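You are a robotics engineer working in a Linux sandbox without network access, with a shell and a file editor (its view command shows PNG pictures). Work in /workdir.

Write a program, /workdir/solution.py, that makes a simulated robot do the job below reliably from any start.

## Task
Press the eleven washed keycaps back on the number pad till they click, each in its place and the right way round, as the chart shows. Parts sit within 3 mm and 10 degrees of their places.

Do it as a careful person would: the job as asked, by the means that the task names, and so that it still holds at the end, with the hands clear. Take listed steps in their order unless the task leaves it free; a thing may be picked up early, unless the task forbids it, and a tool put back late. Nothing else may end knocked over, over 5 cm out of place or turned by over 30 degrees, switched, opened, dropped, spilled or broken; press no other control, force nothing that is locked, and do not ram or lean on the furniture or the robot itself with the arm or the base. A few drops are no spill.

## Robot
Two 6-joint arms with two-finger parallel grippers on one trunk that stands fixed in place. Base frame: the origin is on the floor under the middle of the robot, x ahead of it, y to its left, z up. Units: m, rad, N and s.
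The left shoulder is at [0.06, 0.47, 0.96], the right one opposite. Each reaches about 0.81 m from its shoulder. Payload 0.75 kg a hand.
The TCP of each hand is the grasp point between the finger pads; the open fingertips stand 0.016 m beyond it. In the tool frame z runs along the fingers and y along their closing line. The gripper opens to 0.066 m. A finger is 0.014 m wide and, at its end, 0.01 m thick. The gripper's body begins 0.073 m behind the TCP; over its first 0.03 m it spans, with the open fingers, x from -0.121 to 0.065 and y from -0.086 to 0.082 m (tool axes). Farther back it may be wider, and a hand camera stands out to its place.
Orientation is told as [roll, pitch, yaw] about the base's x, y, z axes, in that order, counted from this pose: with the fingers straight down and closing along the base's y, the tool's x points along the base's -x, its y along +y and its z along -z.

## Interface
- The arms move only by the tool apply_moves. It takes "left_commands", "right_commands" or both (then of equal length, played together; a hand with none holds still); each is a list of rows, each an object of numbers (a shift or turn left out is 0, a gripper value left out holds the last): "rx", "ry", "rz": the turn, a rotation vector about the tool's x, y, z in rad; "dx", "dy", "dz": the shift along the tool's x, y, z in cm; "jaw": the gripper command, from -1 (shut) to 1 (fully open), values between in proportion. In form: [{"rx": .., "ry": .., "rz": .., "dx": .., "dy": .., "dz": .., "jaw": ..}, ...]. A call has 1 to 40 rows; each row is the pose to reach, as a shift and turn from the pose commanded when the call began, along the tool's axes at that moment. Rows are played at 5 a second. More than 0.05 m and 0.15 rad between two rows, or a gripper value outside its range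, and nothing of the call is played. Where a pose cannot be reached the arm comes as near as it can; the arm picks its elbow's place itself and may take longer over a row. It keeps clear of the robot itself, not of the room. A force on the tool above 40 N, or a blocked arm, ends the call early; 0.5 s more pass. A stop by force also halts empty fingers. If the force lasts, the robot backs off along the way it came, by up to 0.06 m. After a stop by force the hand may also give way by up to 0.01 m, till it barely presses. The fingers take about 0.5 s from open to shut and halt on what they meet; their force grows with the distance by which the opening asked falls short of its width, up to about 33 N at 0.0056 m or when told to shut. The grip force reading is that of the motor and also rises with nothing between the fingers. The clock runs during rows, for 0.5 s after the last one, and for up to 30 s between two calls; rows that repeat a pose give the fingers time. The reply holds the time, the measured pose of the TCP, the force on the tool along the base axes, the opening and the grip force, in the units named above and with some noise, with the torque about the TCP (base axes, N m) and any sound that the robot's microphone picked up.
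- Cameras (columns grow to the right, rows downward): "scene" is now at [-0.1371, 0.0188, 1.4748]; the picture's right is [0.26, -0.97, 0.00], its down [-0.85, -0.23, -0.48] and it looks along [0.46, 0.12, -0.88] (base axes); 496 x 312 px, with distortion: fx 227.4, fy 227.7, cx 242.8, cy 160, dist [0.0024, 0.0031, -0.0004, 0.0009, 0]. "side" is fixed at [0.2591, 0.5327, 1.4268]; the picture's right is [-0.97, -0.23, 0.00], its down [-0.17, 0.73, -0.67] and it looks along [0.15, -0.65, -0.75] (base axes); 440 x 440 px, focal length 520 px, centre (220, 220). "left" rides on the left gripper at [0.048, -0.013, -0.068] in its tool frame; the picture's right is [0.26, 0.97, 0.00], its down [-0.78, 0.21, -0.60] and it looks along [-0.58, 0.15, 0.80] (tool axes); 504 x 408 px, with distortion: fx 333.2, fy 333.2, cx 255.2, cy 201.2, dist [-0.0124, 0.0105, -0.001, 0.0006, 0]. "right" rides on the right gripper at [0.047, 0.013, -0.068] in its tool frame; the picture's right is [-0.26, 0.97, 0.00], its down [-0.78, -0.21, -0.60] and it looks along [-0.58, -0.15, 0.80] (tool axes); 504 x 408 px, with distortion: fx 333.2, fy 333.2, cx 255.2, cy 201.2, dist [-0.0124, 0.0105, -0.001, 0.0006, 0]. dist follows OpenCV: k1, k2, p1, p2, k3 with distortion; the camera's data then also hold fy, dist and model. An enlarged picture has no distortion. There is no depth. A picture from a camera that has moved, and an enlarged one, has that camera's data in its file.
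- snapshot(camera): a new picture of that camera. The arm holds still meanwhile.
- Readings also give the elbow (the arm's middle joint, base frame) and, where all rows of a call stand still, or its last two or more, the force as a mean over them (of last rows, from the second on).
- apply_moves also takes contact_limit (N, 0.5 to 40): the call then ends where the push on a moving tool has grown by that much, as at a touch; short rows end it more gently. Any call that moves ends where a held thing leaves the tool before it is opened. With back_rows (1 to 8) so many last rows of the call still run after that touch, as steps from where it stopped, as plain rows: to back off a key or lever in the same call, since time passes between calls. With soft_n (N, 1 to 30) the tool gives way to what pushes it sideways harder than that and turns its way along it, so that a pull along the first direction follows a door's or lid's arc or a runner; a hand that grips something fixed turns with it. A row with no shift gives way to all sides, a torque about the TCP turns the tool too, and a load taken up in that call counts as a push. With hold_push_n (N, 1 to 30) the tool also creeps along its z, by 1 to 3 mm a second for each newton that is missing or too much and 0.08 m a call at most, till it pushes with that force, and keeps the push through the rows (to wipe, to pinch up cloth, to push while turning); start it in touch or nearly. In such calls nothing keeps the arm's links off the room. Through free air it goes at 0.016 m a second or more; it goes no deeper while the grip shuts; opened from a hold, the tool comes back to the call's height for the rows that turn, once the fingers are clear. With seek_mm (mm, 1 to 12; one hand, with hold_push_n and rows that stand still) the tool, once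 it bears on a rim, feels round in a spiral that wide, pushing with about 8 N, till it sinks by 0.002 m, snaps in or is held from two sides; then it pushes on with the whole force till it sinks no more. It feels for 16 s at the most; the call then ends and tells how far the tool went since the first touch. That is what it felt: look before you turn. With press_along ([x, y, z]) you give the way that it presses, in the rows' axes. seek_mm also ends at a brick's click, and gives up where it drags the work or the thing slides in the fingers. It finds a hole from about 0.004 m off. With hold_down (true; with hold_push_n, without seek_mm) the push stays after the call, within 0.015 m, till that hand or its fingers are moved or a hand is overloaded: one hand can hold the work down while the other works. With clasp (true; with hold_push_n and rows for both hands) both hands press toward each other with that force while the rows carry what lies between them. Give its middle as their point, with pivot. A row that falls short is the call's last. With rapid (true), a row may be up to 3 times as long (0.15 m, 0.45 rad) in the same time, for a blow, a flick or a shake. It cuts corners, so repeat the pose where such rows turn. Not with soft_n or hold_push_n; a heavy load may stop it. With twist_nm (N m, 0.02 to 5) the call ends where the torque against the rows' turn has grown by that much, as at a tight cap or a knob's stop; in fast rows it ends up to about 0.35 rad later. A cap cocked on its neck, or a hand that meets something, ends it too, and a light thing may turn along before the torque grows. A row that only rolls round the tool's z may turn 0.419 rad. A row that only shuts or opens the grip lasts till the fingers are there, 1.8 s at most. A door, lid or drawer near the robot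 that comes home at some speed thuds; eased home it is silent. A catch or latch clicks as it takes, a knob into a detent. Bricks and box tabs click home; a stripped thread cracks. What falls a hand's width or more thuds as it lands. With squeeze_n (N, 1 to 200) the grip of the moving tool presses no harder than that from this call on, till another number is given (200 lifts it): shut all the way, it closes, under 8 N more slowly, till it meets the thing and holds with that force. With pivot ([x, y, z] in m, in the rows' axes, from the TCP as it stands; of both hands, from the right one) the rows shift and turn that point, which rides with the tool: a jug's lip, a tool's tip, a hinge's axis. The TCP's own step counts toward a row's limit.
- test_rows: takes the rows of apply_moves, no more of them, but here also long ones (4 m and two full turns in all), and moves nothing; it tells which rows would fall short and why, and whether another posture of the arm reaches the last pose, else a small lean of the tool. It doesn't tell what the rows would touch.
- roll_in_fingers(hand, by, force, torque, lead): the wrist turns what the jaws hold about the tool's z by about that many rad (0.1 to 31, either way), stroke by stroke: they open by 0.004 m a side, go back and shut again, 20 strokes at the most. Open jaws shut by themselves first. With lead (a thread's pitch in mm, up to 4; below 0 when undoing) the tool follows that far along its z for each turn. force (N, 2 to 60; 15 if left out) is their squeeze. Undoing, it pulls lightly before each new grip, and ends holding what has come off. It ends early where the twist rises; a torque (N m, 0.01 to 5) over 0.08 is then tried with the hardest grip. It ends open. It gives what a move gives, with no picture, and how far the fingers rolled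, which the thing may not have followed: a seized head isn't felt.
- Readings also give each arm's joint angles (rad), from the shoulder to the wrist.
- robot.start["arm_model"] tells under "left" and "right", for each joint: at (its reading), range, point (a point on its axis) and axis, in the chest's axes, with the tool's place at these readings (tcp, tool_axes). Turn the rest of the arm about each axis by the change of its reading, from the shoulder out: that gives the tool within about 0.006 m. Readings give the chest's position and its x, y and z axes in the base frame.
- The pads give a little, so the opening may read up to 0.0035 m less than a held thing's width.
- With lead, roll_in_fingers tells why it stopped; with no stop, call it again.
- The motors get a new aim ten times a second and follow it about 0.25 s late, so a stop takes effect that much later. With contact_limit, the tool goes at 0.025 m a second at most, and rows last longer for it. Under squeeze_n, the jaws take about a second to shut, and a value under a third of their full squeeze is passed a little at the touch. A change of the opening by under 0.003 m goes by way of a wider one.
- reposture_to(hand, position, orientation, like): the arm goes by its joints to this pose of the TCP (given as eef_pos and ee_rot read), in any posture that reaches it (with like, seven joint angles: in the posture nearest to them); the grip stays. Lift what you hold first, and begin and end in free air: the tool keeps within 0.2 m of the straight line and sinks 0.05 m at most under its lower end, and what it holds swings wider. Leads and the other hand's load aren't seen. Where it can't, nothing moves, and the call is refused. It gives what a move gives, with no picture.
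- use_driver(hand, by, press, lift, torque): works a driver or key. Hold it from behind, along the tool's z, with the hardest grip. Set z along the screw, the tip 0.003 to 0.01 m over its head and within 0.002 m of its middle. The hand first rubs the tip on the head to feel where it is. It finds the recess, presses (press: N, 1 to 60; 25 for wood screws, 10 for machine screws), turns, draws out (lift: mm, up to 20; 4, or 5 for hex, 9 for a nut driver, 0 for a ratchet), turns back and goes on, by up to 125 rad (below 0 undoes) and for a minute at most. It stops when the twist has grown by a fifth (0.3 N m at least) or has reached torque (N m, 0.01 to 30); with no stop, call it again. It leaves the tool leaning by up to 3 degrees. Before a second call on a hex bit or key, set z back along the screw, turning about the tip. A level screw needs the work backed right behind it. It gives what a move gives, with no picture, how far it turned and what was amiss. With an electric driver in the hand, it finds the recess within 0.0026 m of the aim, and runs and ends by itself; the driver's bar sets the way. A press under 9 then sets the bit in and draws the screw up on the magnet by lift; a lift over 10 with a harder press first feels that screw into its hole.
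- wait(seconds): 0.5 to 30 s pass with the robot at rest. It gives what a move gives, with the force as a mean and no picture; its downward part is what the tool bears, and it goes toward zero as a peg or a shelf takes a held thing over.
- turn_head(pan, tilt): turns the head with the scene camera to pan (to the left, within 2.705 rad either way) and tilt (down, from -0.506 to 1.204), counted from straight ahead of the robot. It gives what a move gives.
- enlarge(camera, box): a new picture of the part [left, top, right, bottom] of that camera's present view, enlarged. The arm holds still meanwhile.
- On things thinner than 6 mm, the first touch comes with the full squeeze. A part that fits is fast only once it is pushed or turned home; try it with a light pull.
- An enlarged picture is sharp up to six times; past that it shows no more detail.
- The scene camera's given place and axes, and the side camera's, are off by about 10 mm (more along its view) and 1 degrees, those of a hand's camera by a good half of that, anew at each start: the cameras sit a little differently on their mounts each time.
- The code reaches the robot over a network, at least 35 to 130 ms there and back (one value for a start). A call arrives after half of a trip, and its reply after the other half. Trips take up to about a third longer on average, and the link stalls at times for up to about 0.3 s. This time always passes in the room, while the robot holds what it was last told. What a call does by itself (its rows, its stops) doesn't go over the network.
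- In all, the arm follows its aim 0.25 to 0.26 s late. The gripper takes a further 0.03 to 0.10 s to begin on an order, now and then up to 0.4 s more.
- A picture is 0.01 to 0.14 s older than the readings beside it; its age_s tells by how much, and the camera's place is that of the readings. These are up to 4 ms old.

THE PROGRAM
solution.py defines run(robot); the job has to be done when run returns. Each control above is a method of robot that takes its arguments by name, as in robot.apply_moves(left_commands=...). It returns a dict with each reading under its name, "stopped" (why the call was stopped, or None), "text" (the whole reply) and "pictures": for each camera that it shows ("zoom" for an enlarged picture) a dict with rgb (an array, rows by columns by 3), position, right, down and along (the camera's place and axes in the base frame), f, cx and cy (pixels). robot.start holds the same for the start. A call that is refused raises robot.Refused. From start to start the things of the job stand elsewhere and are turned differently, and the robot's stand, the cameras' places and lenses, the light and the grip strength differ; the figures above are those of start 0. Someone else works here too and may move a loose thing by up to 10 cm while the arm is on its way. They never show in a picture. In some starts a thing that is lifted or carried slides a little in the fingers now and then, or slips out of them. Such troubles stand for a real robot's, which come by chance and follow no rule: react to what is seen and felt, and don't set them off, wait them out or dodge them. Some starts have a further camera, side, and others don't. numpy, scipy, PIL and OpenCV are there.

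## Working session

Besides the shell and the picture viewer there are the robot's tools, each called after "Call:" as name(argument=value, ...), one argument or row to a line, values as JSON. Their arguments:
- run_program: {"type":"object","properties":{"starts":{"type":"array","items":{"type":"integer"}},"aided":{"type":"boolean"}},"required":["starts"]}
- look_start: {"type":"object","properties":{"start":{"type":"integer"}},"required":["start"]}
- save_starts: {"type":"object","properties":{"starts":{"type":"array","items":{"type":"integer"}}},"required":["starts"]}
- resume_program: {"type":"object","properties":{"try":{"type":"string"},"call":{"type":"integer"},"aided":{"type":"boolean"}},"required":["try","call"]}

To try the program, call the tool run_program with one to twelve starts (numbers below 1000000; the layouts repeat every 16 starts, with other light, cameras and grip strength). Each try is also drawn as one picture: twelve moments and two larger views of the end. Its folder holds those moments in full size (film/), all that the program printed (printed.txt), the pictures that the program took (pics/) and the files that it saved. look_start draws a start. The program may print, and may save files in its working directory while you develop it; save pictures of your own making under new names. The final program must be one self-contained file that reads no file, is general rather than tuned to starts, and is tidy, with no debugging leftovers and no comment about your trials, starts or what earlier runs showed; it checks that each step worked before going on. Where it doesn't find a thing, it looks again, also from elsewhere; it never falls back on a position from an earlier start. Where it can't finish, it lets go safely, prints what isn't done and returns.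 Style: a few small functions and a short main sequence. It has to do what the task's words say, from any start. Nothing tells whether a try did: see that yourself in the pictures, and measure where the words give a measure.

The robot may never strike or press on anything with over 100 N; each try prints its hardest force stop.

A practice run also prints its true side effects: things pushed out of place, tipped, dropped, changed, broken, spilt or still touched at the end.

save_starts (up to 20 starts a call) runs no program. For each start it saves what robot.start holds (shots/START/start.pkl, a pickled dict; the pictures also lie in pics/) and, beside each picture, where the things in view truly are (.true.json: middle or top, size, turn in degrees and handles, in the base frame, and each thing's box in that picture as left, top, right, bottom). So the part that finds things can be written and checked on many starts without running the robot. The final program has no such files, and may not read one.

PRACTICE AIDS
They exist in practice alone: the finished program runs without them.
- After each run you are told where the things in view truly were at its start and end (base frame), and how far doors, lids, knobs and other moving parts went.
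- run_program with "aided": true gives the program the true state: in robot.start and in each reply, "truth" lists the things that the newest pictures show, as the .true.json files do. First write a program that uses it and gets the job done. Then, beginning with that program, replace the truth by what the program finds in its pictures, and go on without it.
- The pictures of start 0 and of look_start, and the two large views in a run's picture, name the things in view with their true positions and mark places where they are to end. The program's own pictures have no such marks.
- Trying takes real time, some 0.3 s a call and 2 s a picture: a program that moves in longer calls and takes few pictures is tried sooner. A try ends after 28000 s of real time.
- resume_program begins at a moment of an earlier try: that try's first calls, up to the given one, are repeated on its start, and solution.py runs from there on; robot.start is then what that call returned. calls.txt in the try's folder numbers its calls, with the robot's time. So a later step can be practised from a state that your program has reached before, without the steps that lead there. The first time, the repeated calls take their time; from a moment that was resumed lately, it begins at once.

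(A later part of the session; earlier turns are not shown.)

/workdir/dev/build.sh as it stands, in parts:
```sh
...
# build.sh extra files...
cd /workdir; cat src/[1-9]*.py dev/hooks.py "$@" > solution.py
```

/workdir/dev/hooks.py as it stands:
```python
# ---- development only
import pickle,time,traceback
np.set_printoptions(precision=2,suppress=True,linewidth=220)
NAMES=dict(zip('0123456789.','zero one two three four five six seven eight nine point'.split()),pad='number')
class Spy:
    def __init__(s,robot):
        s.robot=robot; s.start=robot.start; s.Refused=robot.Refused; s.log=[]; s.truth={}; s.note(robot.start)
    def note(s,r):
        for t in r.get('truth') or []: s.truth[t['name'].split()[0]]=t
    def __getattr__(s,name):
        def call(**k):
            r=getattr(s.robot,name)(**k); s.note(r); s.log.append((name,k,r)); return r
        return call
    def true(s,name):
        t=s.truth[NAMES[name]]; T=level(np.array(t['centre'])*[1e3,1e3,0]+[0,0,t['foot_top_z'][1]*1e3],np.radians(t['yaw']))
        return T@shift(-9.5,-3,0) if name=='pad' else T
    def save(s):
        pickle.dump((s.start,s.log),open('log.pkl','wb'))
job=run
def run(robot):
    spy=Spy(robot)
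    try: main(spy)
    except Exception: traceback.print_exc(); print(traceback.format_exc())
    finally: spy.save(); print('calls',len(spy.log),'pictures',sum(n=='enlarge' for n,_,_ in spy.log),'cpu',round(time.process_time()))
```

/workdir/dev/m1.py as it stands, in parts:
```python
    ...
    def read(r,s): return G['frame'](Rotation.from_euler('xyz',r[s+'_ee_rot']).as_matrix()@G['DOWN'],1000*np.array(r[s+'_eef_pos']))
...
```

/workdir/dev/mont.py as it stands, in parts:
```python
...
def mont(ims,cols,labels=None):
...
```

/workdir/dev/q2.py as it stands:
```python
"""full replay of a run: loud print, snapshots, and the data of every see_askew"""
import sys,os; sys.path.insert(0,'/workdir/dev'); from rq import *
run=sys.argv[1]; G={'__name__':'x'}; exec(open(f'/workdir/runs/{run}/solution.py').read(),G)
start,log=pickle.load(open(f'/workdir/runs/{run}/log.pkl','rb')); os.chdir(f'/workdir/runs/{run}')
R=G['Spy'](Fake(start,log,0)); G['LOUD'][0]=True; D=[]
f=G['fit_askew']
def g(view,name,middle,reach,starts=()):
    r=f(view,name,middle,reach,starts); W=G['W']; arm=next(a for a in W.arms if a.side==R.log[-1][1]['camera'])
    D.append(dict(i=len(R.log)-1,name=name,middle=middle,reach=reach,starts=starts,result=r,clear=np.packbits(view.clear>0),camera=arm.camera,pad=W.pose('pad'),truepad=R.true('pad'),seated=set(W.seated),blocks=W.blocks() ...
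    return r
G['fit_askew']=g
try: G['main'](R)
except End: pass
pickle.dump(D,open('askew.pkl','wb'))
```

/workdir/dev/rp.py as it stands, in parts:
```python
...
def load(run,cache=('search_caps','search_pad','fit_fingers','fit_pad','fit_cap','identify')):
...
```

Call:
run_program(
  starts=[103,104,28],
  aided=true,
)

```text
start 103: the program ran to its end; ended at 648 s after 374 calls; force stops 0; side effects: none; picture: runs/026_start103/film.png
truly, at the start (base frame, m): number pad middle [0.374, -0.084, 0.754], turned -94.0 degrees; nine keycap middle [0.4, 0.077, 0.746], turned -97.0 degrees; eight keycap middle [0.325, 0.068, 0.746], turned -68.0 degrees; seven keycap middle [0.481, -0.091, 0.746], turned -126.0 degrees; six keycap middle [0.315, -0.248, 0.746], turned 119.0 degrees; five keycap middle [0.259, -0.013, 0.746], turned -2.0 degrees; four keycap middle [0.261, -0.062, 0.746], turned -121.0 degrees; three keycap middle [0.301, 0.158, 0.746], turned 177.0 degrees; two keycap middle [0.26, -0.17, 0.746], turned -74.0 degrees; one keycap middle [0.468, -0.02, 0.746], turned -58.0 degrees; point keycap middle [0.45, 0.088, 0.746], turned 165.0 degrees; zero keycap middle [0.47, -0.162, 0.746], turned -106.0 degrees; new memory stick middle [0.28, 0.28, 0.763], turned -90.0 degrees; new memory stick middle [0.32, 0.28, 0.763], turned -90.0 degrees; small gold heatsink middle [0.418, 0.19, 0.747], turned -82.0 degrees; new clock cell middle [0.383, 0.264, 0.758], turned -90.0 degrees
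truly, at the end (base frame, m): number pad middle [0.374, -0.084, 0.754], turned -94.0 degrees; nine keycap middle [0.4, 0.077, 0.746], turned -97.0 degrees; eight keycap middle [0.325, 0.068, 0.746], turned -68.0 degrees; seven keycap middle [0.481, -0.091, 0.746], turned -126.0 degrees; six keycap middle [0.36, -0.093, 0.765], turned -96.0 degrees; five keycap middle [0.37, -0.074, 0.763], turned -94.0 degrees; four keycap middle [0.261, -0.062, 0.746], turned -121.0 degrees; three keycap middle [0.301, 0.158, 0.746], turned 177.0 degrees; two keycap middle [0.26, -0.17, 0.746], turned -74.0 degrees; one keycap middle [0.468, -0.02, 0.746], turned -58.0 degrees; point keycap middle [0.45, 0.088, 0.746], turned 165.0 degrees; zero keycap middle [0.47, -0.162, 0.746], turned -106.0 degrees; key layout chart middle [0.632, -0.078, 0.873], turned -91.0 degrees; new memory stick middle [0.28, 0.28, 0.763], turned -90.0 degrees; new memory stick middle [0.32, 0.28, 0.763], turned -90.0 degrees; small gold heatsink middle [0.418, 0.19, 0.747], turned -82.0 degrees
 120 #61 surveyed, missing []
 165 #93 click 5
 199 #111 dropped T[ -1 -10  -4] t14
advance('6',): stopped in row 11 (right hand): the held thing left the tool; the commanded pose is now the measured one
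 241 #135   ^ T[  0 -11  -2] t102
 278 #162   put down at tilt 39
 333 #192 dropped T[ -1 -10  -4] t13
advance('6',): stopped in row 4 (right hand): the held thing left the tool; the commanded pose is now the measured one
 367 #213   ^ T[ -1 -10  -4] t14
advance('6',): stopped in row 4 (right hand): the held thing left the tool; the commanded pose is now the measured one
 395 #233   ^ T[  0 -10  -4] t14
advance('6',): stopped in row 16 (right hand): the held thing left the tool; the commanded pose is now the measured one
 430 #254   ^ T[ 54   5 -21] t100
 498 #292   put down at tilt 43
 551 #319 dropped T[ -3 -10  -4] t21
 636 #366 dropped T[  0 -10  -4] t14
calls 374 pictures 147 cpu 79

start 104: the program did not end by itself; ended at 10904 s after 7595 calls; force stops 0; side effects: none; picture: runs/026_start104/film.png
truly, at the start (base frame, m): number pad middle [0.348, -0.07, 0.754], turned -94.0 degrees; nine keycap middle [0.494, -0.005, 0.746], turned 107.0 degrees; eight keycap middle [0.371, 0.203, 0.746], turned 24.0 degrees; seven keycap middle [0.371, -0.168, 0.746], turned -100.0 degrees; six keycap middle [0.275, -0.194, 0.746], turned -54.0 degrees; five keycap middle [0.452, -0.005, 0.746], turned 82.0 degrees; four keycap middle [0.323, -0.177, 0.746], turned -55.0 degrees; three keycap middle [0.294, 0.157, 0.746], turned 131.0 degrees; two keycap middle [0.283, -0.256, 0.746], turned -14.0 degrees; one keycap middle [0.383, 0.065, 0.746], turned 147.0 degrees; point keycap middle [0.426, 0.114, 0.746], turned -109.0 degrees; zero keycap middle [0.496, -0.113, 0.746], turned 124.0 degrees; small gold heatsink middle [0.418, 0.19, 0.747], turned -82.0 degrees; new clock cell middle [0.383, 0.264, 0.758], turned -90.0 degrees; new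 memory stick middle [0.32, 0.28, 0.763], turned -90.0 degrees; blue network card middle [0.471, 0.256, 0.786], turned -90.0 degrees
truly, at the end (base frame, m): number pad middle [0.347, -0.07, 0.754], turned -94.0 degrees; nine keycap middle [0.494, -0.005, 0.746], turned 107.0 degrees; eight keycap middle [0.371, 0.203, 0.746], turned 24.0 degrees; seven keycap middle [0.371, -0.168, 0.746], turned -100.0 degrees; six keycap middle [0.331, -0.078, 0.765], turned -93.0 degrees; five keycap middle [0.344, -0.06, 0.763], turned -94.0 degrees; four keycap middle [0.323, -0.177, 0.746], turned -55.0 degrees; three keycap middle [0.294, 0.157, 0.746], turned 131.0 degrees; two keycap middle [0.283, -0.256, 0.746], turned -14.0 degrees; one keycap middle [0.383, 0.065, 0.746], turned 147.0 degrees; point keycap middle [0.426, 0.114, 0.746], turned -109.0 degrees; zero keycap middle [0.496, -0.113, 0.746], turned 124.0 degrees; blue network card middle [0.471, 0.256, 0.786], turned -90.0 degrees; small gold heatsink middle [0.418, 0.19, 0.747], turned -82.0 degrees; red graphics card middle [0.44, 0.323, 0.786], turned -90.0 degrees; new clock cell middle [0.383, 0.264, 0.758], turned -90.0 degrees
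 134 #67 surveyed, missing []
 180 #98 click 5
 211 #117 dropped T[  0 -10  -4] t14
advance('6',): stopped in row 3 (right hand): the held thing left the tool; the commanded pose is now the measured one
 244 #139   ^ T[  1 -12  -6] t40
advance('6',): stopped in row 4 (right hand): the held thing left the tool; the commanded pose is now the measured one
 280 #161   ^ T[  2 -18  -5] t16
advance('6',): the fingers are empty
 313 #180   ^ T[  0 -20  -6] t0
 382 #223 dropped T[ 0 -9 -6] t42
 414 #245 TRIAL (0, 1, 0) roll -25 lean 16 depth -8 gap 6 sq 2 r cost 0 at [1.  1.2 2.3] [-0.5  2.6  2.4] w 15.0 T[-1 -8 -6] t38 no
advance('6',): the cap is nowhere to be seen
 976 #665   ^ T[  0 -12  -4] t100
advance('6',): the cap is nowhere to be seen
1536 #1072   ^ T[  0 -12  -4] t100
advance('6',): the cap is nowhere to be seen
2123 #1500   ^ T[  0 -12  -4] t100
advance('6',): the cap is nowhere to be seen
2729 #1938   ^ T[  0 -12  -4] t100
advance('6',): the cap is nowhere to be seen
3305 #2356   ^ T[  0 -12  -4] t100
advance('6',): the cap is nowhere to be seen
3880 #2777   ^ T[  0 -12  -4] t100
advance('6',): the cap is nowhere to be seen
4416 #3177   ^ T[  0 -12  -4] t100
advance('6',): the cap is nowhere to be seen
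4995 #3598   ^ T[  0 -12  -4] t100
advance('6',): the cap is nowhere to be seen
5566 #4019   ^ T[  0 -12  -4] t100
advance('6',): the cap is nowhere to be seen
6140 #4430   ^ T[  0 -12  -4] t100
advance('6',): the cap is nowhere to be seen
6738 #4841   ^ T[  0 -12  -4] t100
advance('6',): the cap is nowhere to be seen
7340 #5258   ^ T[  0 -12  -4] t100
advance('6',): the cap is nowhere to be seen
7988 #5702   ^ T[  0 -12  -4] t100
advance('6',): the cap is nowhere to be seen
8538 #6110   ^ T[  0 -12  -4] t100
advance('6',): the cap is nowhere to be seen
9146 #6543   ^ T[  0 -12  -4] t100
advance('6',): the cap is nowhere to be seen
9711 #6953   ^ T[  0 -12  -4] t100
advance('6',): the cap is nowhere to be seen
10397 #7386   ^ T[  0 -12  -4] t100

start 28: the program ran to its end; ended at 579 s after 357 calls; force stops 0; side effects: none; picture: runs/026_start28/film.png
truly, at the start (base frame, m): number pad middle [0.499, -0.011, 0.754], turned -100.0 degrees; nine keycap middle [0.596, 0.126, 0.746], turned -4.0 degrees; eight keycap middle [0.514, 0.148, 0.746], turned 63.0 degrees; seven keycap middle [0.405, -0.076, 0.746], turned 101.0 degrees; six keycap middle [0.454, -0.189, 0.746], turned -60.0 degrees; five keycap middle [0.402, -0.021, 0.746], turned 29.0 degrees; four keycap middle [0.373, -0.124, 0.746], turned -27.0 degrees; three keycap middle [0.426, 0.208, 0.746], turned -78.0 degrees; two keycap middle [0.505, -0.182, 0.746], turned 56.0 degrees; one keycap middle [0.483, 0.078, 0.746], turned -155.0 degrees; point keycap middle [0.473, 0.22, 0.746], turned 108.0 degrees; zero keycap middle [0.531, -0.126, 0.746], turned 164.0 degrees; new memory stick middle [0.38, 0.33, 0.763], turned -90.0 degrees; new memory stick middle [0.42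, 0.33, 0.763], turned -90.0 degrees; small gold heatsink middle [0.518, 0.24, 0.747], turned -82.0 degrees; new clock cell middle [0.483, 0.314, 0.758], turned -90.0 degrees
truly, at the end (base frame, m): number pad middle [0.5, -0.012, 0.754], turned -99.0 degrees; nine keycap middle [0.596, 0.126, 0.746], turned -4.0 degrees; eight keycap middle [0.514, 0.148, 0.746], turned 63.0 degrees; seven keycap middle [0.405, -0.076, 0.746], turned 101.0 degrees; six keycap middle [0.484, -0.023, 0.764], turned 166.0 degrees; five keycap middle [0.497, -0.002, 0.763], turned -100.0 degrees; four keycap middle [0.373, -0.124, 0.746], turned -27.0 degrees; three keycap middle [0.426, 0.208, 0.746], turned -78.0 degrees; two keycap middle [0.505, -0.182, 0.746], turned 56.0 degrees; one keycap middle [0.483, 0.078, 0.746], turned -155.0 degrees; point keycap middle [0.473, 0.22, 0.746], turned 108.0 degrees; zero keycap middle [0.531, -0.126, 0.746], turned 164.0 degrees; key layout chart middle [0.742, -0.02, 0.873], turned -90.0 degrees; new memory stick middle [0.38, 0.33, 0.763], turned -90.0 degrees; small gold heatsink middle [0.518, 0.24, 0.747], turned -82.0 degrees; new memory stick middle [0.42, 0.33, 0.763], turned -90.0 degrees
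 105 #58 surveyed, missing []
 148 #89 click 5
advance('6',): it is not where it was
 156 #92   ^ T[ 155 -108  -23] t0
 224 #136 dropped T[ 2 -8 -4] t15
 253 #154   put down at tilt 22
 303 #181 dropped T[ 2 -9 -4] t15
 365 #221 dropped T[ 0 -9 -4] t16
 395 #240   put down at tilt 22
advance('6',): stopped in row 6 (right hand): the held thing left the tool; the commanded pose is now the measured one
 399 #243   ^ T[ -1 -11  -5] t104
advance('6',): stopped in row 4 (left hand): the held thing left the tool; the commanded pose is now the measured one
 438 #267   ^ T[  3 -11  -5] t98
advance('6',): stopped in row 5 (left hand): the held thing left the tool; the commanded pose is now the measured one
 471 #289   ^ T[  4 -10  -5] t99
advance('6',): stopped in row 1 (left hand): the held thing left the tool; the commanded pose is now the measured one
 503 #310   ^ T[  4 -10  -4] t89
advance('6',): stopped in row 4 (left hand): the held thing left the tool; the commanded pose is now the measured one
 521 #323   ^ T[ 4 -9 -4] t87
advance('6',): the fingers are empty
 572 #350   ^ T[  4 -11  -5] t94
calls 357 pictures 137 cpu 70
```

```bash
cd /workdir; ls -la runs/026_start104 runs/026_start28 | head -30; ls runs/026_start104/pics | wc -l; ls runs/026_start104/pics | sed -n '185,200p'; sed -n '245,275p' runs/026_start104/calls.txt | tr '\n' ';'
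```

```text
runs/026_start104:
total 2020
drwxr-xr-x  4 agent agent    4096 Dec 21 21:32 .
drwxr-xr-x 49 agent agent    4096 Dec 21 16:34 ..
-rw-r--r--  1 agent agent  173615 Jan  1  1970 calls.txt
drwxr-xr-x  2 agent agent    4096 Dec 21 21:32 film
-rw-r--r--  1 agent agent 1371234 Jan  1  1970 film.png
drwxr-xr-x  2 agent agent  405504 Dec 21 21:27 pics
-rw-r--r--  1 agent agent    1983 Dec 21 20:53 printed.txt
-rw-r--r--  1 agent agent   92356 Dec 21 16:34 solution.py

runs/026_start28:
total 87720
drwxr-xr-x  4 agent agent     4096 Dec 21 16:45 .
drwxr-xr-x 49 agent agent     4096 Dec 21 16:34 ..
-rw-r--r--  1 agent agent     7859 Jan  1  1970 calls.txt
drwxr-xr-x  2 agent agent     4096 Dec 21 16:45 film
-rw-r--r--  1 agent agent  1388427 Jan  1  1970 film.png
-rw-r--r--  1 agent agent 88303392 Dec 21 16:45 log.pkl
drwxr-xr-x  2 agent agent    12288 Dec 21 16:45 pics
-rw-r--r--  1 agent agent     1139 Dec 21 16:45 printed.txt
-rw-r--r--  1 agent agent    92356 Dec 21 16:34 solution.py
11254
1070_zoom.json
1070_zoom.png
1071_zoom.json
1071_zoom.png
1072_zoom.json
1072_zoom.png
1073_zoom.json
1073_zoom.png
1074_zoom.json
1074_zoom.png
1076_zoom.json
1076_zoom.png
1077_zoom.json
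1077_zoom.png
1078_zoom.json
1078_zoom.png
245 413.9 s reposture_to;246 418.5 s apply_moves;247 420.2 s apply_moves;248 420.3 s enlarge;249 420.6 s enlarge;250 421.0 s enlarge;251 425.3 s apply_moves;252 425.4 s enlarge;253 425.6 s enlarge;254 430.4 s apply_moves;255 430.4 s enlarge;256 430.7 s enlarge;257 435.5 s apply_moves;258 435.6 s enlarge;259 435.8 s enlarge;260 441.0 s apply_moves;261 442.2 s apply_moves;262 442.2 s enlarge;263 446.4 s apply_moves;264 446.4 s enlarge;265 446.7 s enlarge;266 451.4 s apply_moves;267 451.4 s enlarge;268 451.7 s enlarge;269 456.6 s apply_moves;270 456.7 s enlarge;271 456.9 s enlarge;272 462.2 s apply_moves;273 463.2 s apply_moves;274 463.2 s enlarge;275 464.4 s enlarge;
```

```bash
cd /workdir && python3 - <<'E'
p='dev/hooks.py'; s=open(p).read()
s=s.replace("class Spy:","BEGUN=time.time(); WALL=[2700]\nclass TimeUp(Exception): pass\nclass Spy:")
s=s.replace("        def call(**k):\n","        def call(**k):\n            if time.time()-BEGUN>WALL[0] and type(s.robot).__name__!='Fake': raise TimeUp\n")
s=s.replace("    except Exception: traceback","    except TimeUp: print('wall clock guard')\n    except Exception: traceback")
open(p,'w').write(s)
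E
cat dev/mont.py; ls runs/026_start104/pics | grep -E '^(24|25|26|27|28)[0-9]_zoom.png' | tr '\n' ' '; cat runs/026_start104/pics/250_zoom.json | head -c 900
python3 - <<'E'
import sys,glob,cv2,os; sys.path.insert(0,'dev'); from mont import mont
F=[f for f in (f'runs/026_start104/pics/{i}_zoom.png' for i in range(240,300)) if os.path.exists(f)][:20]
cv2.imwrite('out/m.png',mont([cv2.resize(cv2.imread(f),(378,306)) for f in F],5,[f[-12:-9] for f in F]))
E
```

```text
import sys,cv2,numpy as np
def mont(ims,cols,labels=None):
    H=max(i.shape[0] for i in ims); W=max(i.shape[1] for i in ims)
    rows=(len(ims)+cols-1)//cols
    out=np.zeros((H*rows,W*cols,3),np.uint8)
    for k,i in enumerate(ims):
        if i.ndim==2: i=cv2.cvtColor(i,cv2.COLOR_GRAY2BGR)
        y,x=k//cols*H,k%cols*W
        out[y:y+i.shape[0],x:x+i.shape[1]]=i
        if labels: cv2.putText(out,str(labels[k]),(x+3,y+14),0,.45,(0,255,255),1)
    return out
if __name__=='__main__':
    cv2.imwrite(sys.argv[1],mont([cv2.imread(f) for f in sys.argv[3:]],int(sys.argv[2]),[f.split('/')[-1] for f in sys.argv[3:]]))
243_zoom.png 245_zoom.png 249_zoom.png 251_zoom.png 252_zoom.png 259_zoom.png 262_zoom.png 263_zoom.png 264_zoom.png 266_zoom.png 267_zoom.png 269_zoom.png 270_zoom.png 273_zoom.png 274_zoom.png 279_zoom.png 285_zoom.png 286_zoom.png 287_zoom.png cat: runs/026_start104/pics/250_zoom.json: No such file or directory
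```

View /workdir/out/m.png

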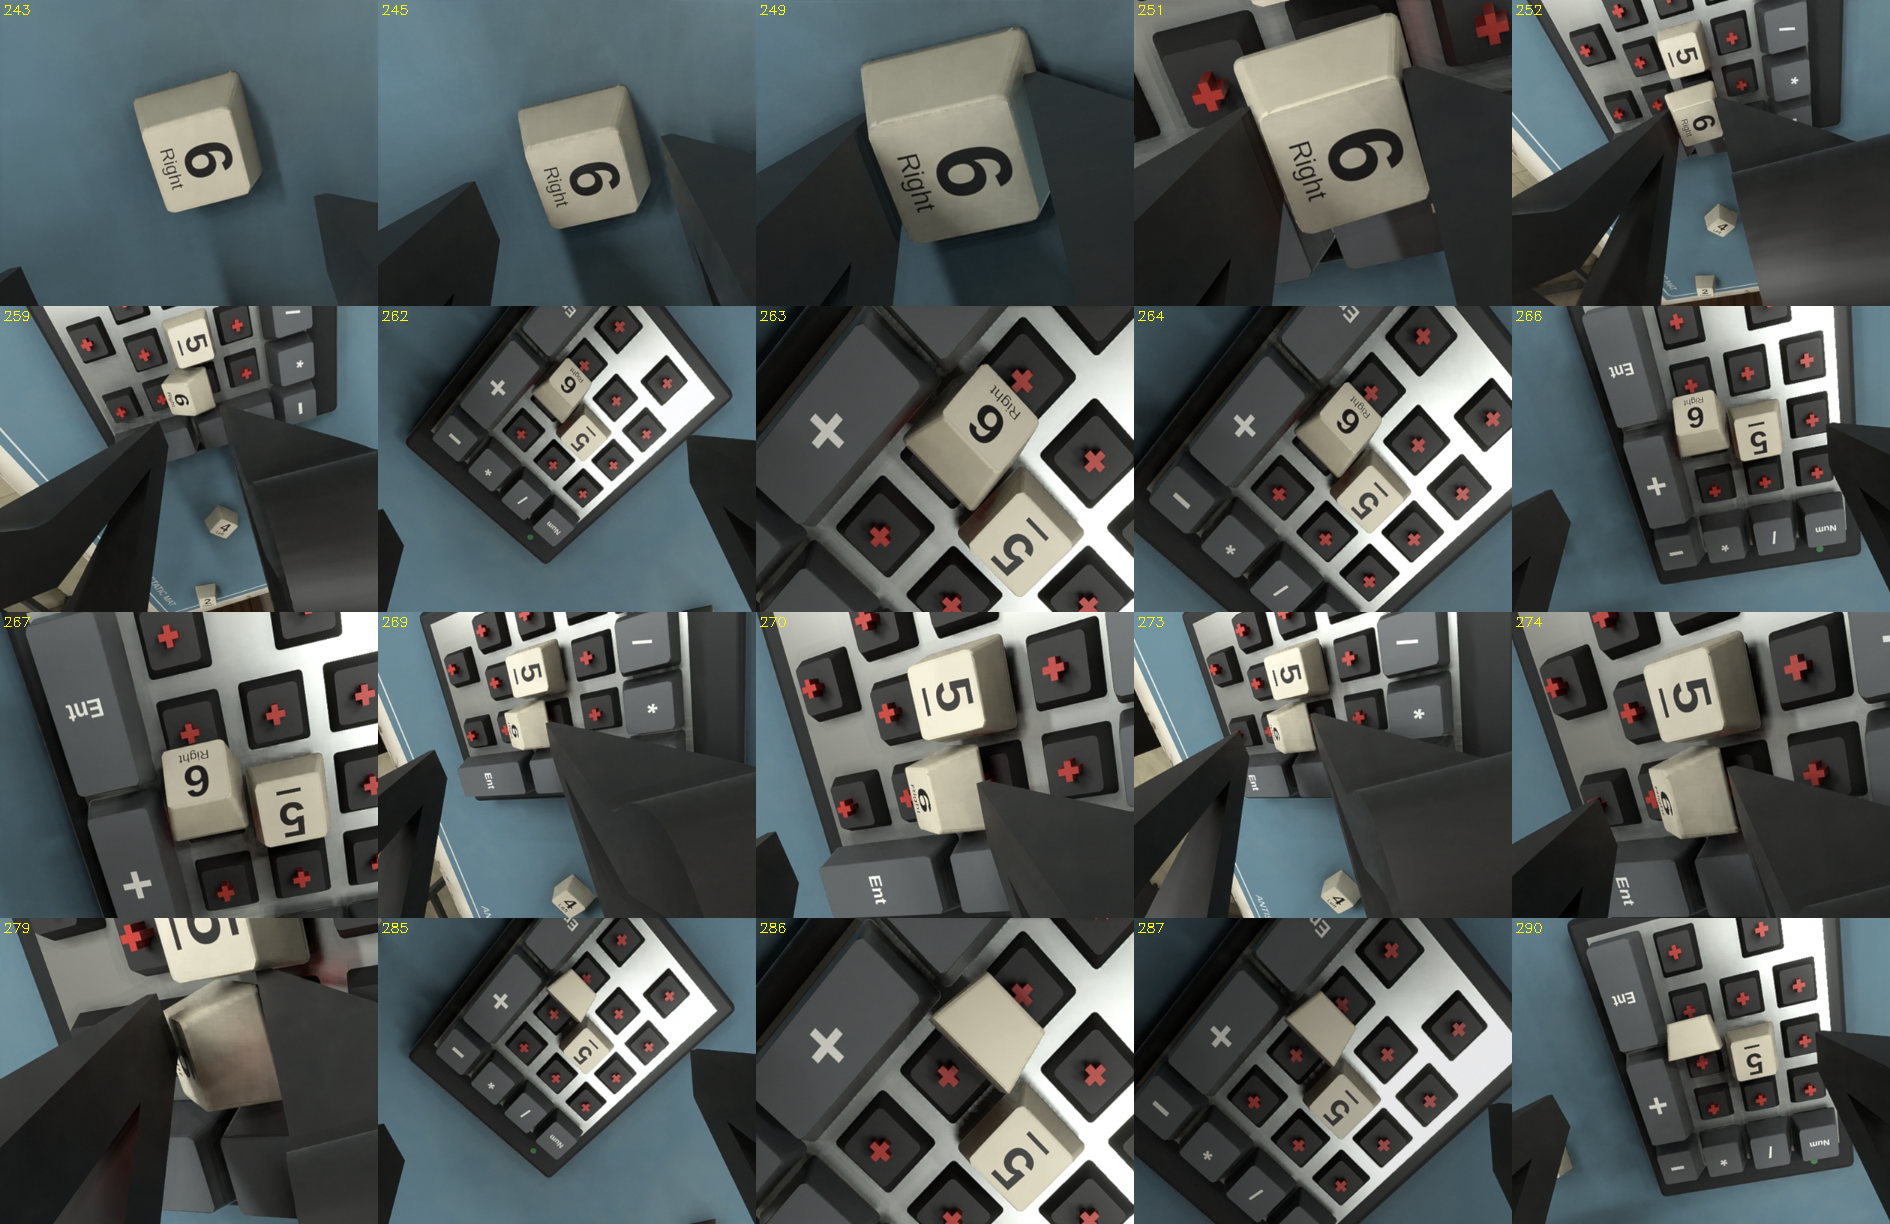

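```bash
cd /workdir && rm -rf runs/026_start104/pics && (OMP_NUM_THREADS=1 python3 dev/q2.py 026_start28 > runs/026_start28/loud.txt 2>&1 & OMP_NUM_THREADS=1 python3 dev/q2.py 026_start103 > runs/026_start103/loud.txt 2>&1; wait); sed -n '/dropped/,$p' runs/026_start28/loud.txt | cut -c1-150 | grep -v "lies False"; echo;  sed -n '/dropped/,$p' runs/026_start103/loud.txt | cut -c1-150 | grep -v "lies False"
```

```text
 199 #111 dropped T[ -1 -10  -4] t14
Traceback (most recent call last):
  File "/workdir/dev/q2.py", line 12, in <module>
    try: G['main'](R)
         ~~~~~~~~~^^^
  File "<string>", line 1903, in main
  File "<string>", line 1870, in remake
  File "<string>", line 1835, in attempt
  File "<string>", line 1723, in attempt
  File "<string>", line 1717, in advance
  File "<string>", line 1799, in g
  File "<string>", line 1695, in look_for
  File "<string>", line 1689, in find_on_pad
  File "<string>", line 1279, in spot_askew
  File "<string>", line 1246, in see_askew
TypeError: g() takes from 4 to 5 positional arguments but 6 were given
```

```bash
cd /workdir && python3 - <<'E'
p='dev/q2.py'; s=open(p).read()
s=s.replace("def g(view,name,middle,reach,starts=()):\n    r=f(view,name,middle,reach,starts)","def g(view,name,middle,reach,favour,starts):\n    r=f(view,name,middle,reach,favour,starts)")
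open(p,'w').write(s)
E
(OMP_NUM_THREADS=1 timeout 500 python3 dev/q2.py 026_start28 > runs/026_start28/loud.txt 2>&1 & OMP_NUM_THREADS=1 timeout 500 python3 dev/q2.py 026_start103 > runs/026_start103/loud.txt 2>&1; wait); sed -n '/dropped/,$p' runs/026_start28/loud.txt | cut -c1-130 | grep -v "lies False\|==\|held yaw"; echo;  sed -n '/dropped/,$p' runs/026_start103/loud.txt | cut -c1-130 | grep -v "lies False\|==\|held yaw"
```

```text
 224 #136 dropped T[ 2 -8 -4] t15
 233 #143   found 6 askew [ 1 -7 -4] t17 T[ 2 -8 -4] t15
 233 #143   pinch r cost 7.0 grip 3.1 axis [-0.  -1.   0.3] yaw 177 lean -16 roll -0 z -4.2
 253 #154   lifted w 16.2 T[ 4 -8  9] t11
 253 #154   put down at tilt 22
 260 #156   let go yaw 176 lean -16 roll 15 xy [1.2 1.6] low -13.4 from xyz [ 84.7 -11.3 -12.2] rot [  1. -24. -78.] elbow 1.10 n4
 266 #160   found 6 upright T[ 92 -14 -23] t0
 300 #178   let go yaw -0 lean 16 roll 0 xy [-5.9 -0.1] low -7.9 from xyz [ 0.4 -5.1  6.3] rot [ 0. -0.  0.] elbow 0.84 n1
 303 #181 dropped T[ 2 -9 -4] t15
 316 #189   found 6 askew [ 1 -7 -4] t17 T[ 2 -9 -4] t15
 316 #189   pinch r cost 6.0 grip 4.7 axis [-1. -0. -0.] yaw 90 lean -30 roll 0 z 0.6
 335 #201   lifted w 14.3 T[  3 -10   9] t14
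 340 #203   let go yaw 91 lean -15 roll 0 xy [1.2 3.7] low -3.8 from xyz [ 86.  -11.5 -16.6] rot [ 1. -0.  9.] elbow 1.35 n5
 362 #218   let go yaw 179 lean -23 roll 0 xy [-6.3  0.2] low -7.9 from xyz [ 0.3 -5.4  6.4] rot [ 0. -0.  0.] elbow 1.02 n1
 365 #221 dropped T[ 0 -9 -4] t16
 374 #228   found 6 askew [ 1 -7 -4] t17 T[ 0 -9 -4] t16
 374 #228   pinch r cost 7.2 grip 3.1 axis [ 0.   1.  -0.3] yaw -4 lean 16 roll -0 z -4.2
 395 #240   lifted w 16.1 T[ 1 -8  9] t16
 395 #240   put down at tilt 22
advance('6',): stopped in row 6 (right hand): the held thing left the tool; the commanded pose is now the measured one
 399 #243   ^ T[ -1 -11  -5] t104
 410 #251   found 6 askew [-1 -9 -4] t105 T[ -1 -11  -5] t104
 410 #251   pinch l cost 12.7 grip 3.5 axis [ 0.8  0.6 -0.2] yaw -164 lean 23 roll 0 z -1.5
advance('6',): stopped in row 4 (left hand): the held thing left the tool; the commanded pose is now the measured one
 438 #267   ^ T[  3 -11  -5] t98
 449 #275   found 6 askew [  3 -10  -4] t98 T[  3 -11  -5] t98
 449 #275   pinch l cost 12.3 grip 3.2 axis [-0.6  0.8  0.1] yaw 13 lean -30 roll 0 z -2.4
advance('6',): stopped in row 5 (left hand): the held thing left the tool; the commanded pose is now the measured one
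 471 #289   ^ T[  4 -10  -5] t99
 479 #296   found 6 askew [  3 -10  -4] t99 T[  4 -10  -5] t99
 479 #296   pinch l cost 14.4 grip 3.3 axis [-0.7  0.7 -0.1] yaw -9 lean -40 roll -0 z -2.0
advance('6',): stopped in row 1 (left hand): the held thing left the tool; the commanded pose is now the measured one
 503 #310   ^ T[  4 -10  -4] t89
 503 #310   pinch l cost 14.9 grip 5.6 axis [ 0.  0. -1.] yaw -85 lean 23 roll 11 z 2.4
advance('6',): stopped in row 4 (left hand): the held thing left the tool; the commanded pose is now the measured one
 521 #323   ^ T[ 4 -9 -4] t87
 533 #331   found 6 askew [ 4 -9 -4] t87 T[ 4 -9 -4] t87
 533 #331   pinch r cost 11.0 grip 4.4 axis [ 0.3 -1.   0. ] yaw 178 lean 0 roll -17 z 1.7
advance('6',): the fingers are empty
 572 #350   ^ T[  4 -11  -5] t94
 579 #357   found 6 askew [ 2 -9 -6] t93 T[  4 -11  -5] t94

 199 #111 dropped T[ -1 -10  -4] t14
 210 #119   found 6 askew [ 0 -9 -4] t14 T[ -1 -10  -4] t14
 210 #119   pinch r cost 5.4 grip 5.2 axis [1. 0. 0.] yaw -87 lean 0 roll -0 z 0.6
 236 #132   lifted w 14.3 T[  0 -11  13] t13
advance('6',): stopped in row 11 (right hand): the held thing left the tool; the commanded pose is now the measured one
 241 #135   ^ T[  0 -11  -2] t102
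 262 #151   found 6 askew [  0 -10  -1] t102 T[  0 -11  -2] t102
 262 #151   pinch r cost 8.1 grip 2.8 axis [ 1.   0.2 -0.1] yaw 12 lean 23 roll 0 z -1.5
 278 #162   lifted w 18.0 T[ -2 -10  16] t103
 278 #162   put down at tilt 39
 294 #168   let go yaw -55 lean -79 roll -4 xy [-0.3 -0. ] low -16.0 from xyz [ 80.5  10.7 -12.8] rot [ 40.   3. -12.] elbow 1.06 
 304 #173   found 6 upright T[ 83  18 -23] t0
 330 #189   let go yaw -0 lean -0 roll -11 xy [-0.2 -0.1] low -9.0 from xyz [ 1.  -5.6  6.7] rot [-0. -0. -0.] elbow 1.33 n2
 333 #192 dropped T[ -1 -10  -4] t13
 344 #200   found 6 askew [-1 -9 -4] t14 T[ -1 -10  -4] t13
 344 #200   pinch r cost 5.0 grip 3.9 axis [-0. -1.  0.] yaw -177 lean 0 roll -11 z -1.2
advance('6',): stopped in row 4 (right hand): the held thing left the tool; the commanded pose is now the measured one
 367 #213   ^ T[ -1 -10  -4] t14
 375 #220   found 6 askew [-1 -9 -3] t15 T[ -1 -10  -4] t14
 375 #220   pinch r cost 4.8 grip 4.5 axis [-1. -0. -0.] yaw 94 lean -0 roll 0 z 0.6
advance('6',): stopped in row 4 (right hand): the held thing left the tool; the commanded pose is now the measured one
 395 #233   ^ T[  0 -10  -4] t14
 403 #240   found 6 askew [ 0 -9 -4] t15 T[  0 -10  -4] t14
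 403 #240   pinch r cost 5.7 grip 2.8 axis [ 0.   1.  -0.3] yaw 6 lean 0 roll 0 z -5.9
 424 #251   lifted w 16.4 T[-2 -7 13] t10
advance('6',): stopped in row 16 (right hand): the held thing left the tool; the commanded pose is now the measured one
 430 #254   ^ T[ 54   5 -21] t100
 477 #280   found 6 askew [ 55   6 -21] t99 T[ 54   5 -21] t100
 477 #280   pinch r cost 7.6 grip 2.7 axis [ 1.  0. -0.] yaw -27 lean 16 roll 0 z -24.8
 498 #292   lifted w 16.7 T[52  6 -1] t101
 498 #292   put down at tilt 43
 517 #298   let go yaw -86 lean -83 roll -0 xy [ 0.3 -3.1] low -10.7 from xyz [ 80.5   7.7 -14.1] rot [43.  2.  2.] elbow 1.10 n18
 527 #303   found 6 upright T[ 80  16 -23] t0
 547 #316   let go yaw 0 lean -16 roll 0 xy [ 5.8 -0.2] low -8.0 from xyz [ 0.5 -6.2  8.2] rot [-0. -0. -0.] elbow 1.21 n1
 551 #319 dropped T[ -3 -10  -4] t21
 563 #327   found 6 askew [-3 -8 -3] t21 T[ -3 -10  -4] t21
 563 #327   pinch r cost 5.1 grip 2.9 axis [ 0.1 -1.   0.2] yaw 178 lean -16 roll 0 z -4.2
 584 #340   lifted w 16.4 T[-4 -8 15] t18
 594 #343   let go yaw 177 lean -36 roll 8 xy [-1.5  2. ] low -11.4 from xyz [ 79.6   7.8 -13.8] rot [  2. -11. -88.] elbow 2.07 n
 633 #363   let go yaw 0 lean -16 roll 0 xy [ 6.4 -0.2] low -9.4 from xyz [ 0.1 -6.9  7.1] rot [-0.  0. -0.] elbow 1.22 n2
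 636 #366 dropped T[  0 -10  -4] t14
 648 #374   found 6 askew [ 0 -9 -4] t14 T[  0 -10  -4] t14
```

```bash
cd /workdir && for a in "026_start103 358 366" "026_start103 386 394" "026_start28 428 437" "026_start28 460 470" "026_start28 496 502" "026_start28 512 520" "026_start28 562 572"; do echo $a; python3 dev/lg.py $a | grep -v "pic\|repos" | cut -c1-150; done; python3 - <<'E'
import sys,pickle,cv2; sys.path.insert(0,'dev'); from mont import mont
ims=[];labs=[]
for run,idx in (('026_start103',(213,233)),('026_start28',(267,289,310,323,350))):
    s,log=pickle.load(open(f'runs/{run}/log.pkl','rb'))
    for i in idx:
        j=max(k for k in range(i) if log[k][0]=='enlarge'); ims.append(log[j][2]['pictures']['zoom']['rgb'][...,::-1]); labs.append(f'{run[9:]} {j}')
cv2.imwrite('out/m.png',mont([cv2.resize(i,(378,306)) for i in ims],4,labs))
E
```

```text
026_start103 358 366
207 360.1 apply r 7 [359.9 -97.  783.1] [-9.6  0.1 86.5] F [ 2.3  2.7 -0.9] w 27.3 0.1  
208 362.4 apply r 1 [360.  -96.7 783.2] [-9.5  0.  86.7] F [0.6 1.4 0.5] w 14.2 2.9  
209 363.2 apply r 1 [360.  -96.7 783.3] [-9.5  0.  86.7] F [ 1.   1.8 -0.4] w 14.2 2.7  
210 364.5 apply r 6 [360.7 -94.4 795.9] [-9.6 -0.5 87.2] F [-0.1 -0.6  2. ] w 3.8 0.0 stopped in row 4 (right hand): the held thing left the tool; the
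026_start103 386 394
226 386.6 apply r 7 [367.9 -99.2 793.6] [-0.3  1.7 -1.3] F [ 3.3  3.  -0.6] w 27.5 0.1  
227 388.5 apply r 7 [365.9 -98.8 786. ] [-0.8  2.  -1.4] F [ 0.7  0.8 -0.5] w 27.5 0.0  
228 390.8 apply r 1 [366.6 -97.5 786. ] [-0.3  1.8 -1.3] F [ 2.6  3.2 -0.7] w 14.6 3.8  
229 391.6 apply r 1 [366.6 -97.5 786. ] [-0.3  1.8 -1.3] F [ 2.7  3.5 -0.8] w 14.6 3.5  
230 392.9 apply r 6 [367.8 -96.  798.2] [ 0.2  1.4 -1.3] F [ 0.1 -1.   1.6] w 0.1 19.2 stopped in row 4 (right hand): the held thing left the tool; th
026_start28 428 437
260 429.4 apply l 7 [482.9  -9.5 793.5] [  3.3  25.2 101.4] F [-4.2  3.6  0.1] w 33.9 0.0  
261 431.3 apply l 7 [485.3 -12.  792.1] [  3.   26.  101.4] F [ 2.8 -2.3  4.1] w 33.7 0.0  
262 433.3 apply l 1 [483.9 -12.3 789.3] [  3.   26.2 101.4] F [ 5.1 -3.   0.2] w 16.8 1.9  
263 434.1 apply l 1 [483.8 -12.3 789.4] [  3.   26.2 101.5] F [ 3.  -3.4  0.1] w 16.8 2.0  
264 435.4 apply l 7 [485.  -12.1 796.6] [  2.9  26.1 101.6] F [-4.2  4.4  2.4] w 1.9 0.6 stopped in row 4 (left hand): the held thing left the tool; t
026_start28 460 470
281 460.1 apply l 7 [485.5 -15.7 798.4] [ -3.1 -33.3 -81.8] F [-4.5  5.2  0.4] w 34.0 0.0  
282 462.0 apply l 7 [486.4 -15.5 790.3] [ -3.2 -33.7 -81.7] F [-4.1  4.2 -0.1] w 34.0 0.0  
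283 464.0 apply l 7 [487.1 -15.5 790.1] [ -3.  -33.7 -81.4] F [-0.6  0.4  2.2] w 34.2 0.3  
284 466.4 apply l 1 [486.7 -16.1 790.8] [ -2.9 -33.7 -81.6] F [-3.2  3.3  1.5] w 16.3 1.5  
285 467.2 apply l 1 [486.7 -16.1 790.9] [ -2.9 -33.7 -81.6] F [-1.6  3.1  1.1] w 16.2 1.6  
286 468.6 apply l 7 [488.  -16.5 802.8] [ -2.5 -33.8 -81.6] F [-3.5  3.4  1.6] w 0.3 0.1 stopped in row 5 (left hand): the held thing left the tool; t
026_start28 496 502
305 498.3 apply l 1 [492.2 -16.2 797.4] [  -1.1  -44.8 -104. ] F [ 2.2 -1.   6.5] w 8.7 2.4  
306 499.2 apply l 1 [492.  -15.7 797.7] [  -1.   -44.6 -104.3] F [-6.3  4.8  2.8] w 8.2 2.0  
307 500.2 apply l 1 [493.5 -17.1 802.9] [  -0.3  -44.8 -105.2] F [-6.9  5.6  0.7] w 0.0 0.1 stopped in row 1 (left hand): the held thing left the tool
308 501.8 apply l 5 [496.5 -19.2 827.5] [   1.1  -45.4 -105.7] F [-0.8  0.9 -0.2] w 0.0 0.1  
026_start28 512 520
316 512.7 apply l 7 [474.5 -19.1 795.7] [  16.7   19.7 -179.5] F [ 2.4 -2.3  0.5] w 24.6 0.1  
317 514.7 apply l 7 [475.4 -18.8 787.5] [  16.5   19.5 -179.5] F [ 1.5 -1.8 -0.2] w 24.6 0.1  
318 516.2 apply l 1 [475.6 -18.4 787.5] [  16.4   19.6 -179.5] F [ 2.8 -3.   0. ] w 12.0 1.4  
319 517.0 apply l 1 [475.7 -18.4 787.5] [  16.4   19.6 -179.5] F [ 2.5 -1.5  0.2] w 12.0 1.2  
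320 518.3 apply l 7 [477.  -19.5 797.3] [  16.5   20.  -179.8] F [ 1.4 -1.5  1.6] w 0.0 9.5 stopped in row 4 (left hand): the held thing left the tool
321 519.9 apply l 5 [479.5 -22.2 813.2] [  17.3   20.7 -179.8] F [ 2.  -3.3 -1.2] w 0.0 9.8  
026_start28 562 572
345 563.4 apply r 7 [478.  -17.  783.6] [-17.9  -1.8  75.6] F [-2.  -1.3 -0.8] w 29.3 0.1  
346 565.4 apply r 7 [479.1 -14.7 785.7] [-18.2  -2.5  75.7] F [ 3.1  4.4 -1.6] w 29.3 0.0  
347 569.4 apply r 1 [478.2 -13.2 789.9] [-18.5  -2.7  75.9] F [-1.5 -1.2  2.3] w 0.0 2.2  
348 570.1 apply r 1 [478.2 -13.2 790. ] [-18.5  -2.7  75.9] F [-1.8 -0.6  1.8] w 0.0 0.7  
```

View /workdir/out/m.png

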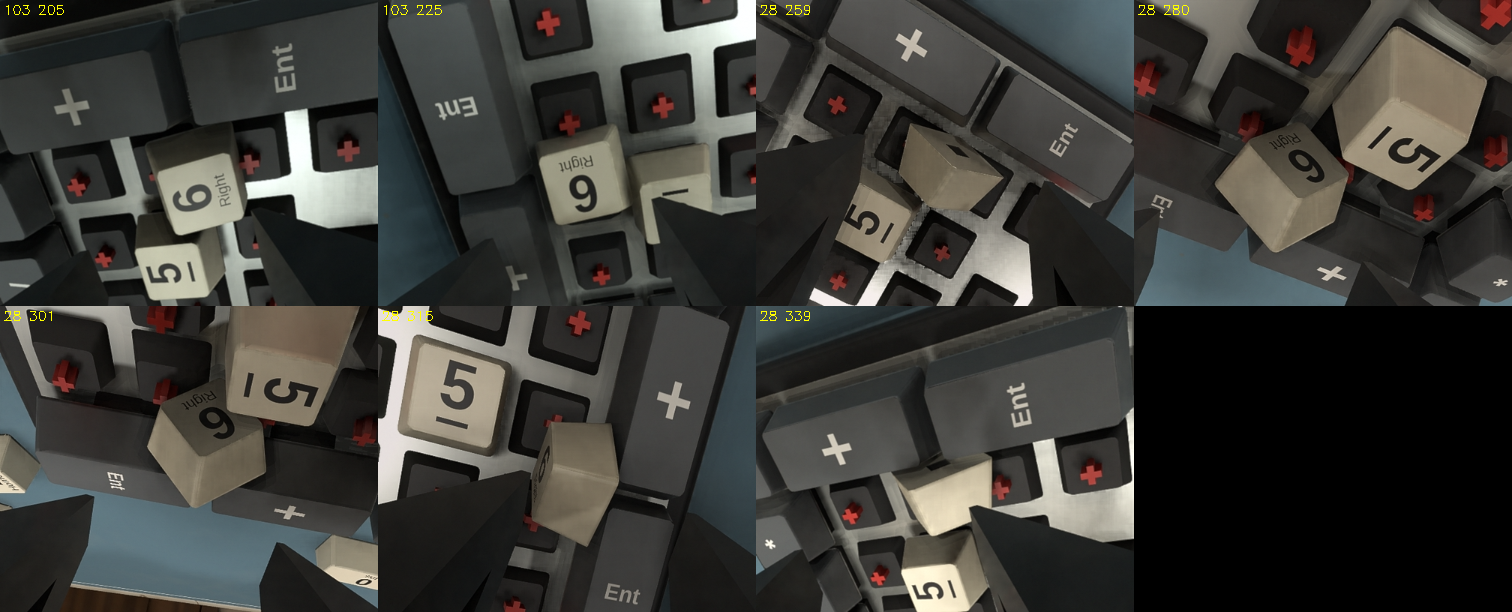

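```bash
cd /workdir && grep -B3 -A3 "does not click" runs/023_start28/loud.txt | cut -c1-150 | head -50; grep -c "does not click" runs/02[0-3]*/printed.txt | grep -v ":0"
```

```text
 353 #171   held yaw -90 lean 16 roll -1 xy [-0.2  5.1] low -7.7 w 35.4 n4
 371 #183   let go yaw -90 lean 16 roll -2 xy [-0.3  5.1] low -7.9 from xyz [ 0.2 -0.1  7.2] rot [0. 0. 0.] elbow 0.93 n4
 377 #188   lies xyz [0.4 0.3 1.3] rot [-0. -1.  0.] T[ 1 -1 -5] t0
advance('0',): the cap does not click
 386 #194   ^ T[ 0 -2 -5] t0
 387 #197   lies xyz [0.6 0.3 1. ] rot [-0. -1.  3.] T[ 0 -2 -5] t0
 394 #201 click 0
--
 498 #254   held yaw 0 lean 16 roll 1 xy [-5.9  0.2] low -7.7 w 16.5 n2
 524 #269   let go yaw -0 lean 15 roll -0 xy [-5.8  0.1] low -7.6 from xyz [0.8 0.4 5.1] rot [ 0.  0. -0.] elbow 1.00 n6
 529 #274   lies xyz [ 0.3 -0.   1.3] rot [-0.  1.  0.] T[ 1 -1 -5] t0
advance('.',): the cap does not click
 543 #283   ^ T[ 0 -1 -5] t0
 545 #286   lies xyz [ 0.1 -0.1  1.2] rot [-1.  1.  2.] T[ 0 -1 -5] t0
advance('.',): the cap does not click
 557 #294   ^ T[ 1 -1 -5] t0
 559 #297   lies xyz [0.1 0.2 1.3] rot [-1.  1.  1.] T[ 1 -1 -5] t0
advance('.',): the cap does not click
 567 #303   ^ T[ 1 -1 -5] t0
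 569 #306   lies xyz [-0.2  0.4  1. ] rot [-1.  0.  2.] T[ 1 -1 -5] t0
advance('.',): the cap does not click
 577 #312   ^ T[ 0 -1 -5] t0
 579 #315   lies xyz [0.1 0.1 1.2] rot [-1.  0.  3.] T[ 0 -1 -5] t0
 586 #319 click .
--
1726 #934   held yaw -90 lean 22 roll -1 xy [-0.1  5. ] low -7.9 w 16.7 n4
1772 #962   let go yaw -88 lean 19 roll -0 xy [-0.5  4.8] low -8.4 from xyz [-1.   0.5  5.5] rot [ 1. -2. -0.] elbow 0.63 n15
1778 #967   lies xyz [ 0.4 -0.3  1.2] rot [-0.  0. -0.] T[ 0 -1 -5] t0
advance('8',): the cap does not click
1786 #973   ^ T[ 0 -3 -5] t20
1788 #976   lies False T[ 0 -3 -5] t20
advance('8',): the cap does not lie on its stem
runs/021_start1/printed.txt:1
runs/023_start28/printed.txt:6
```

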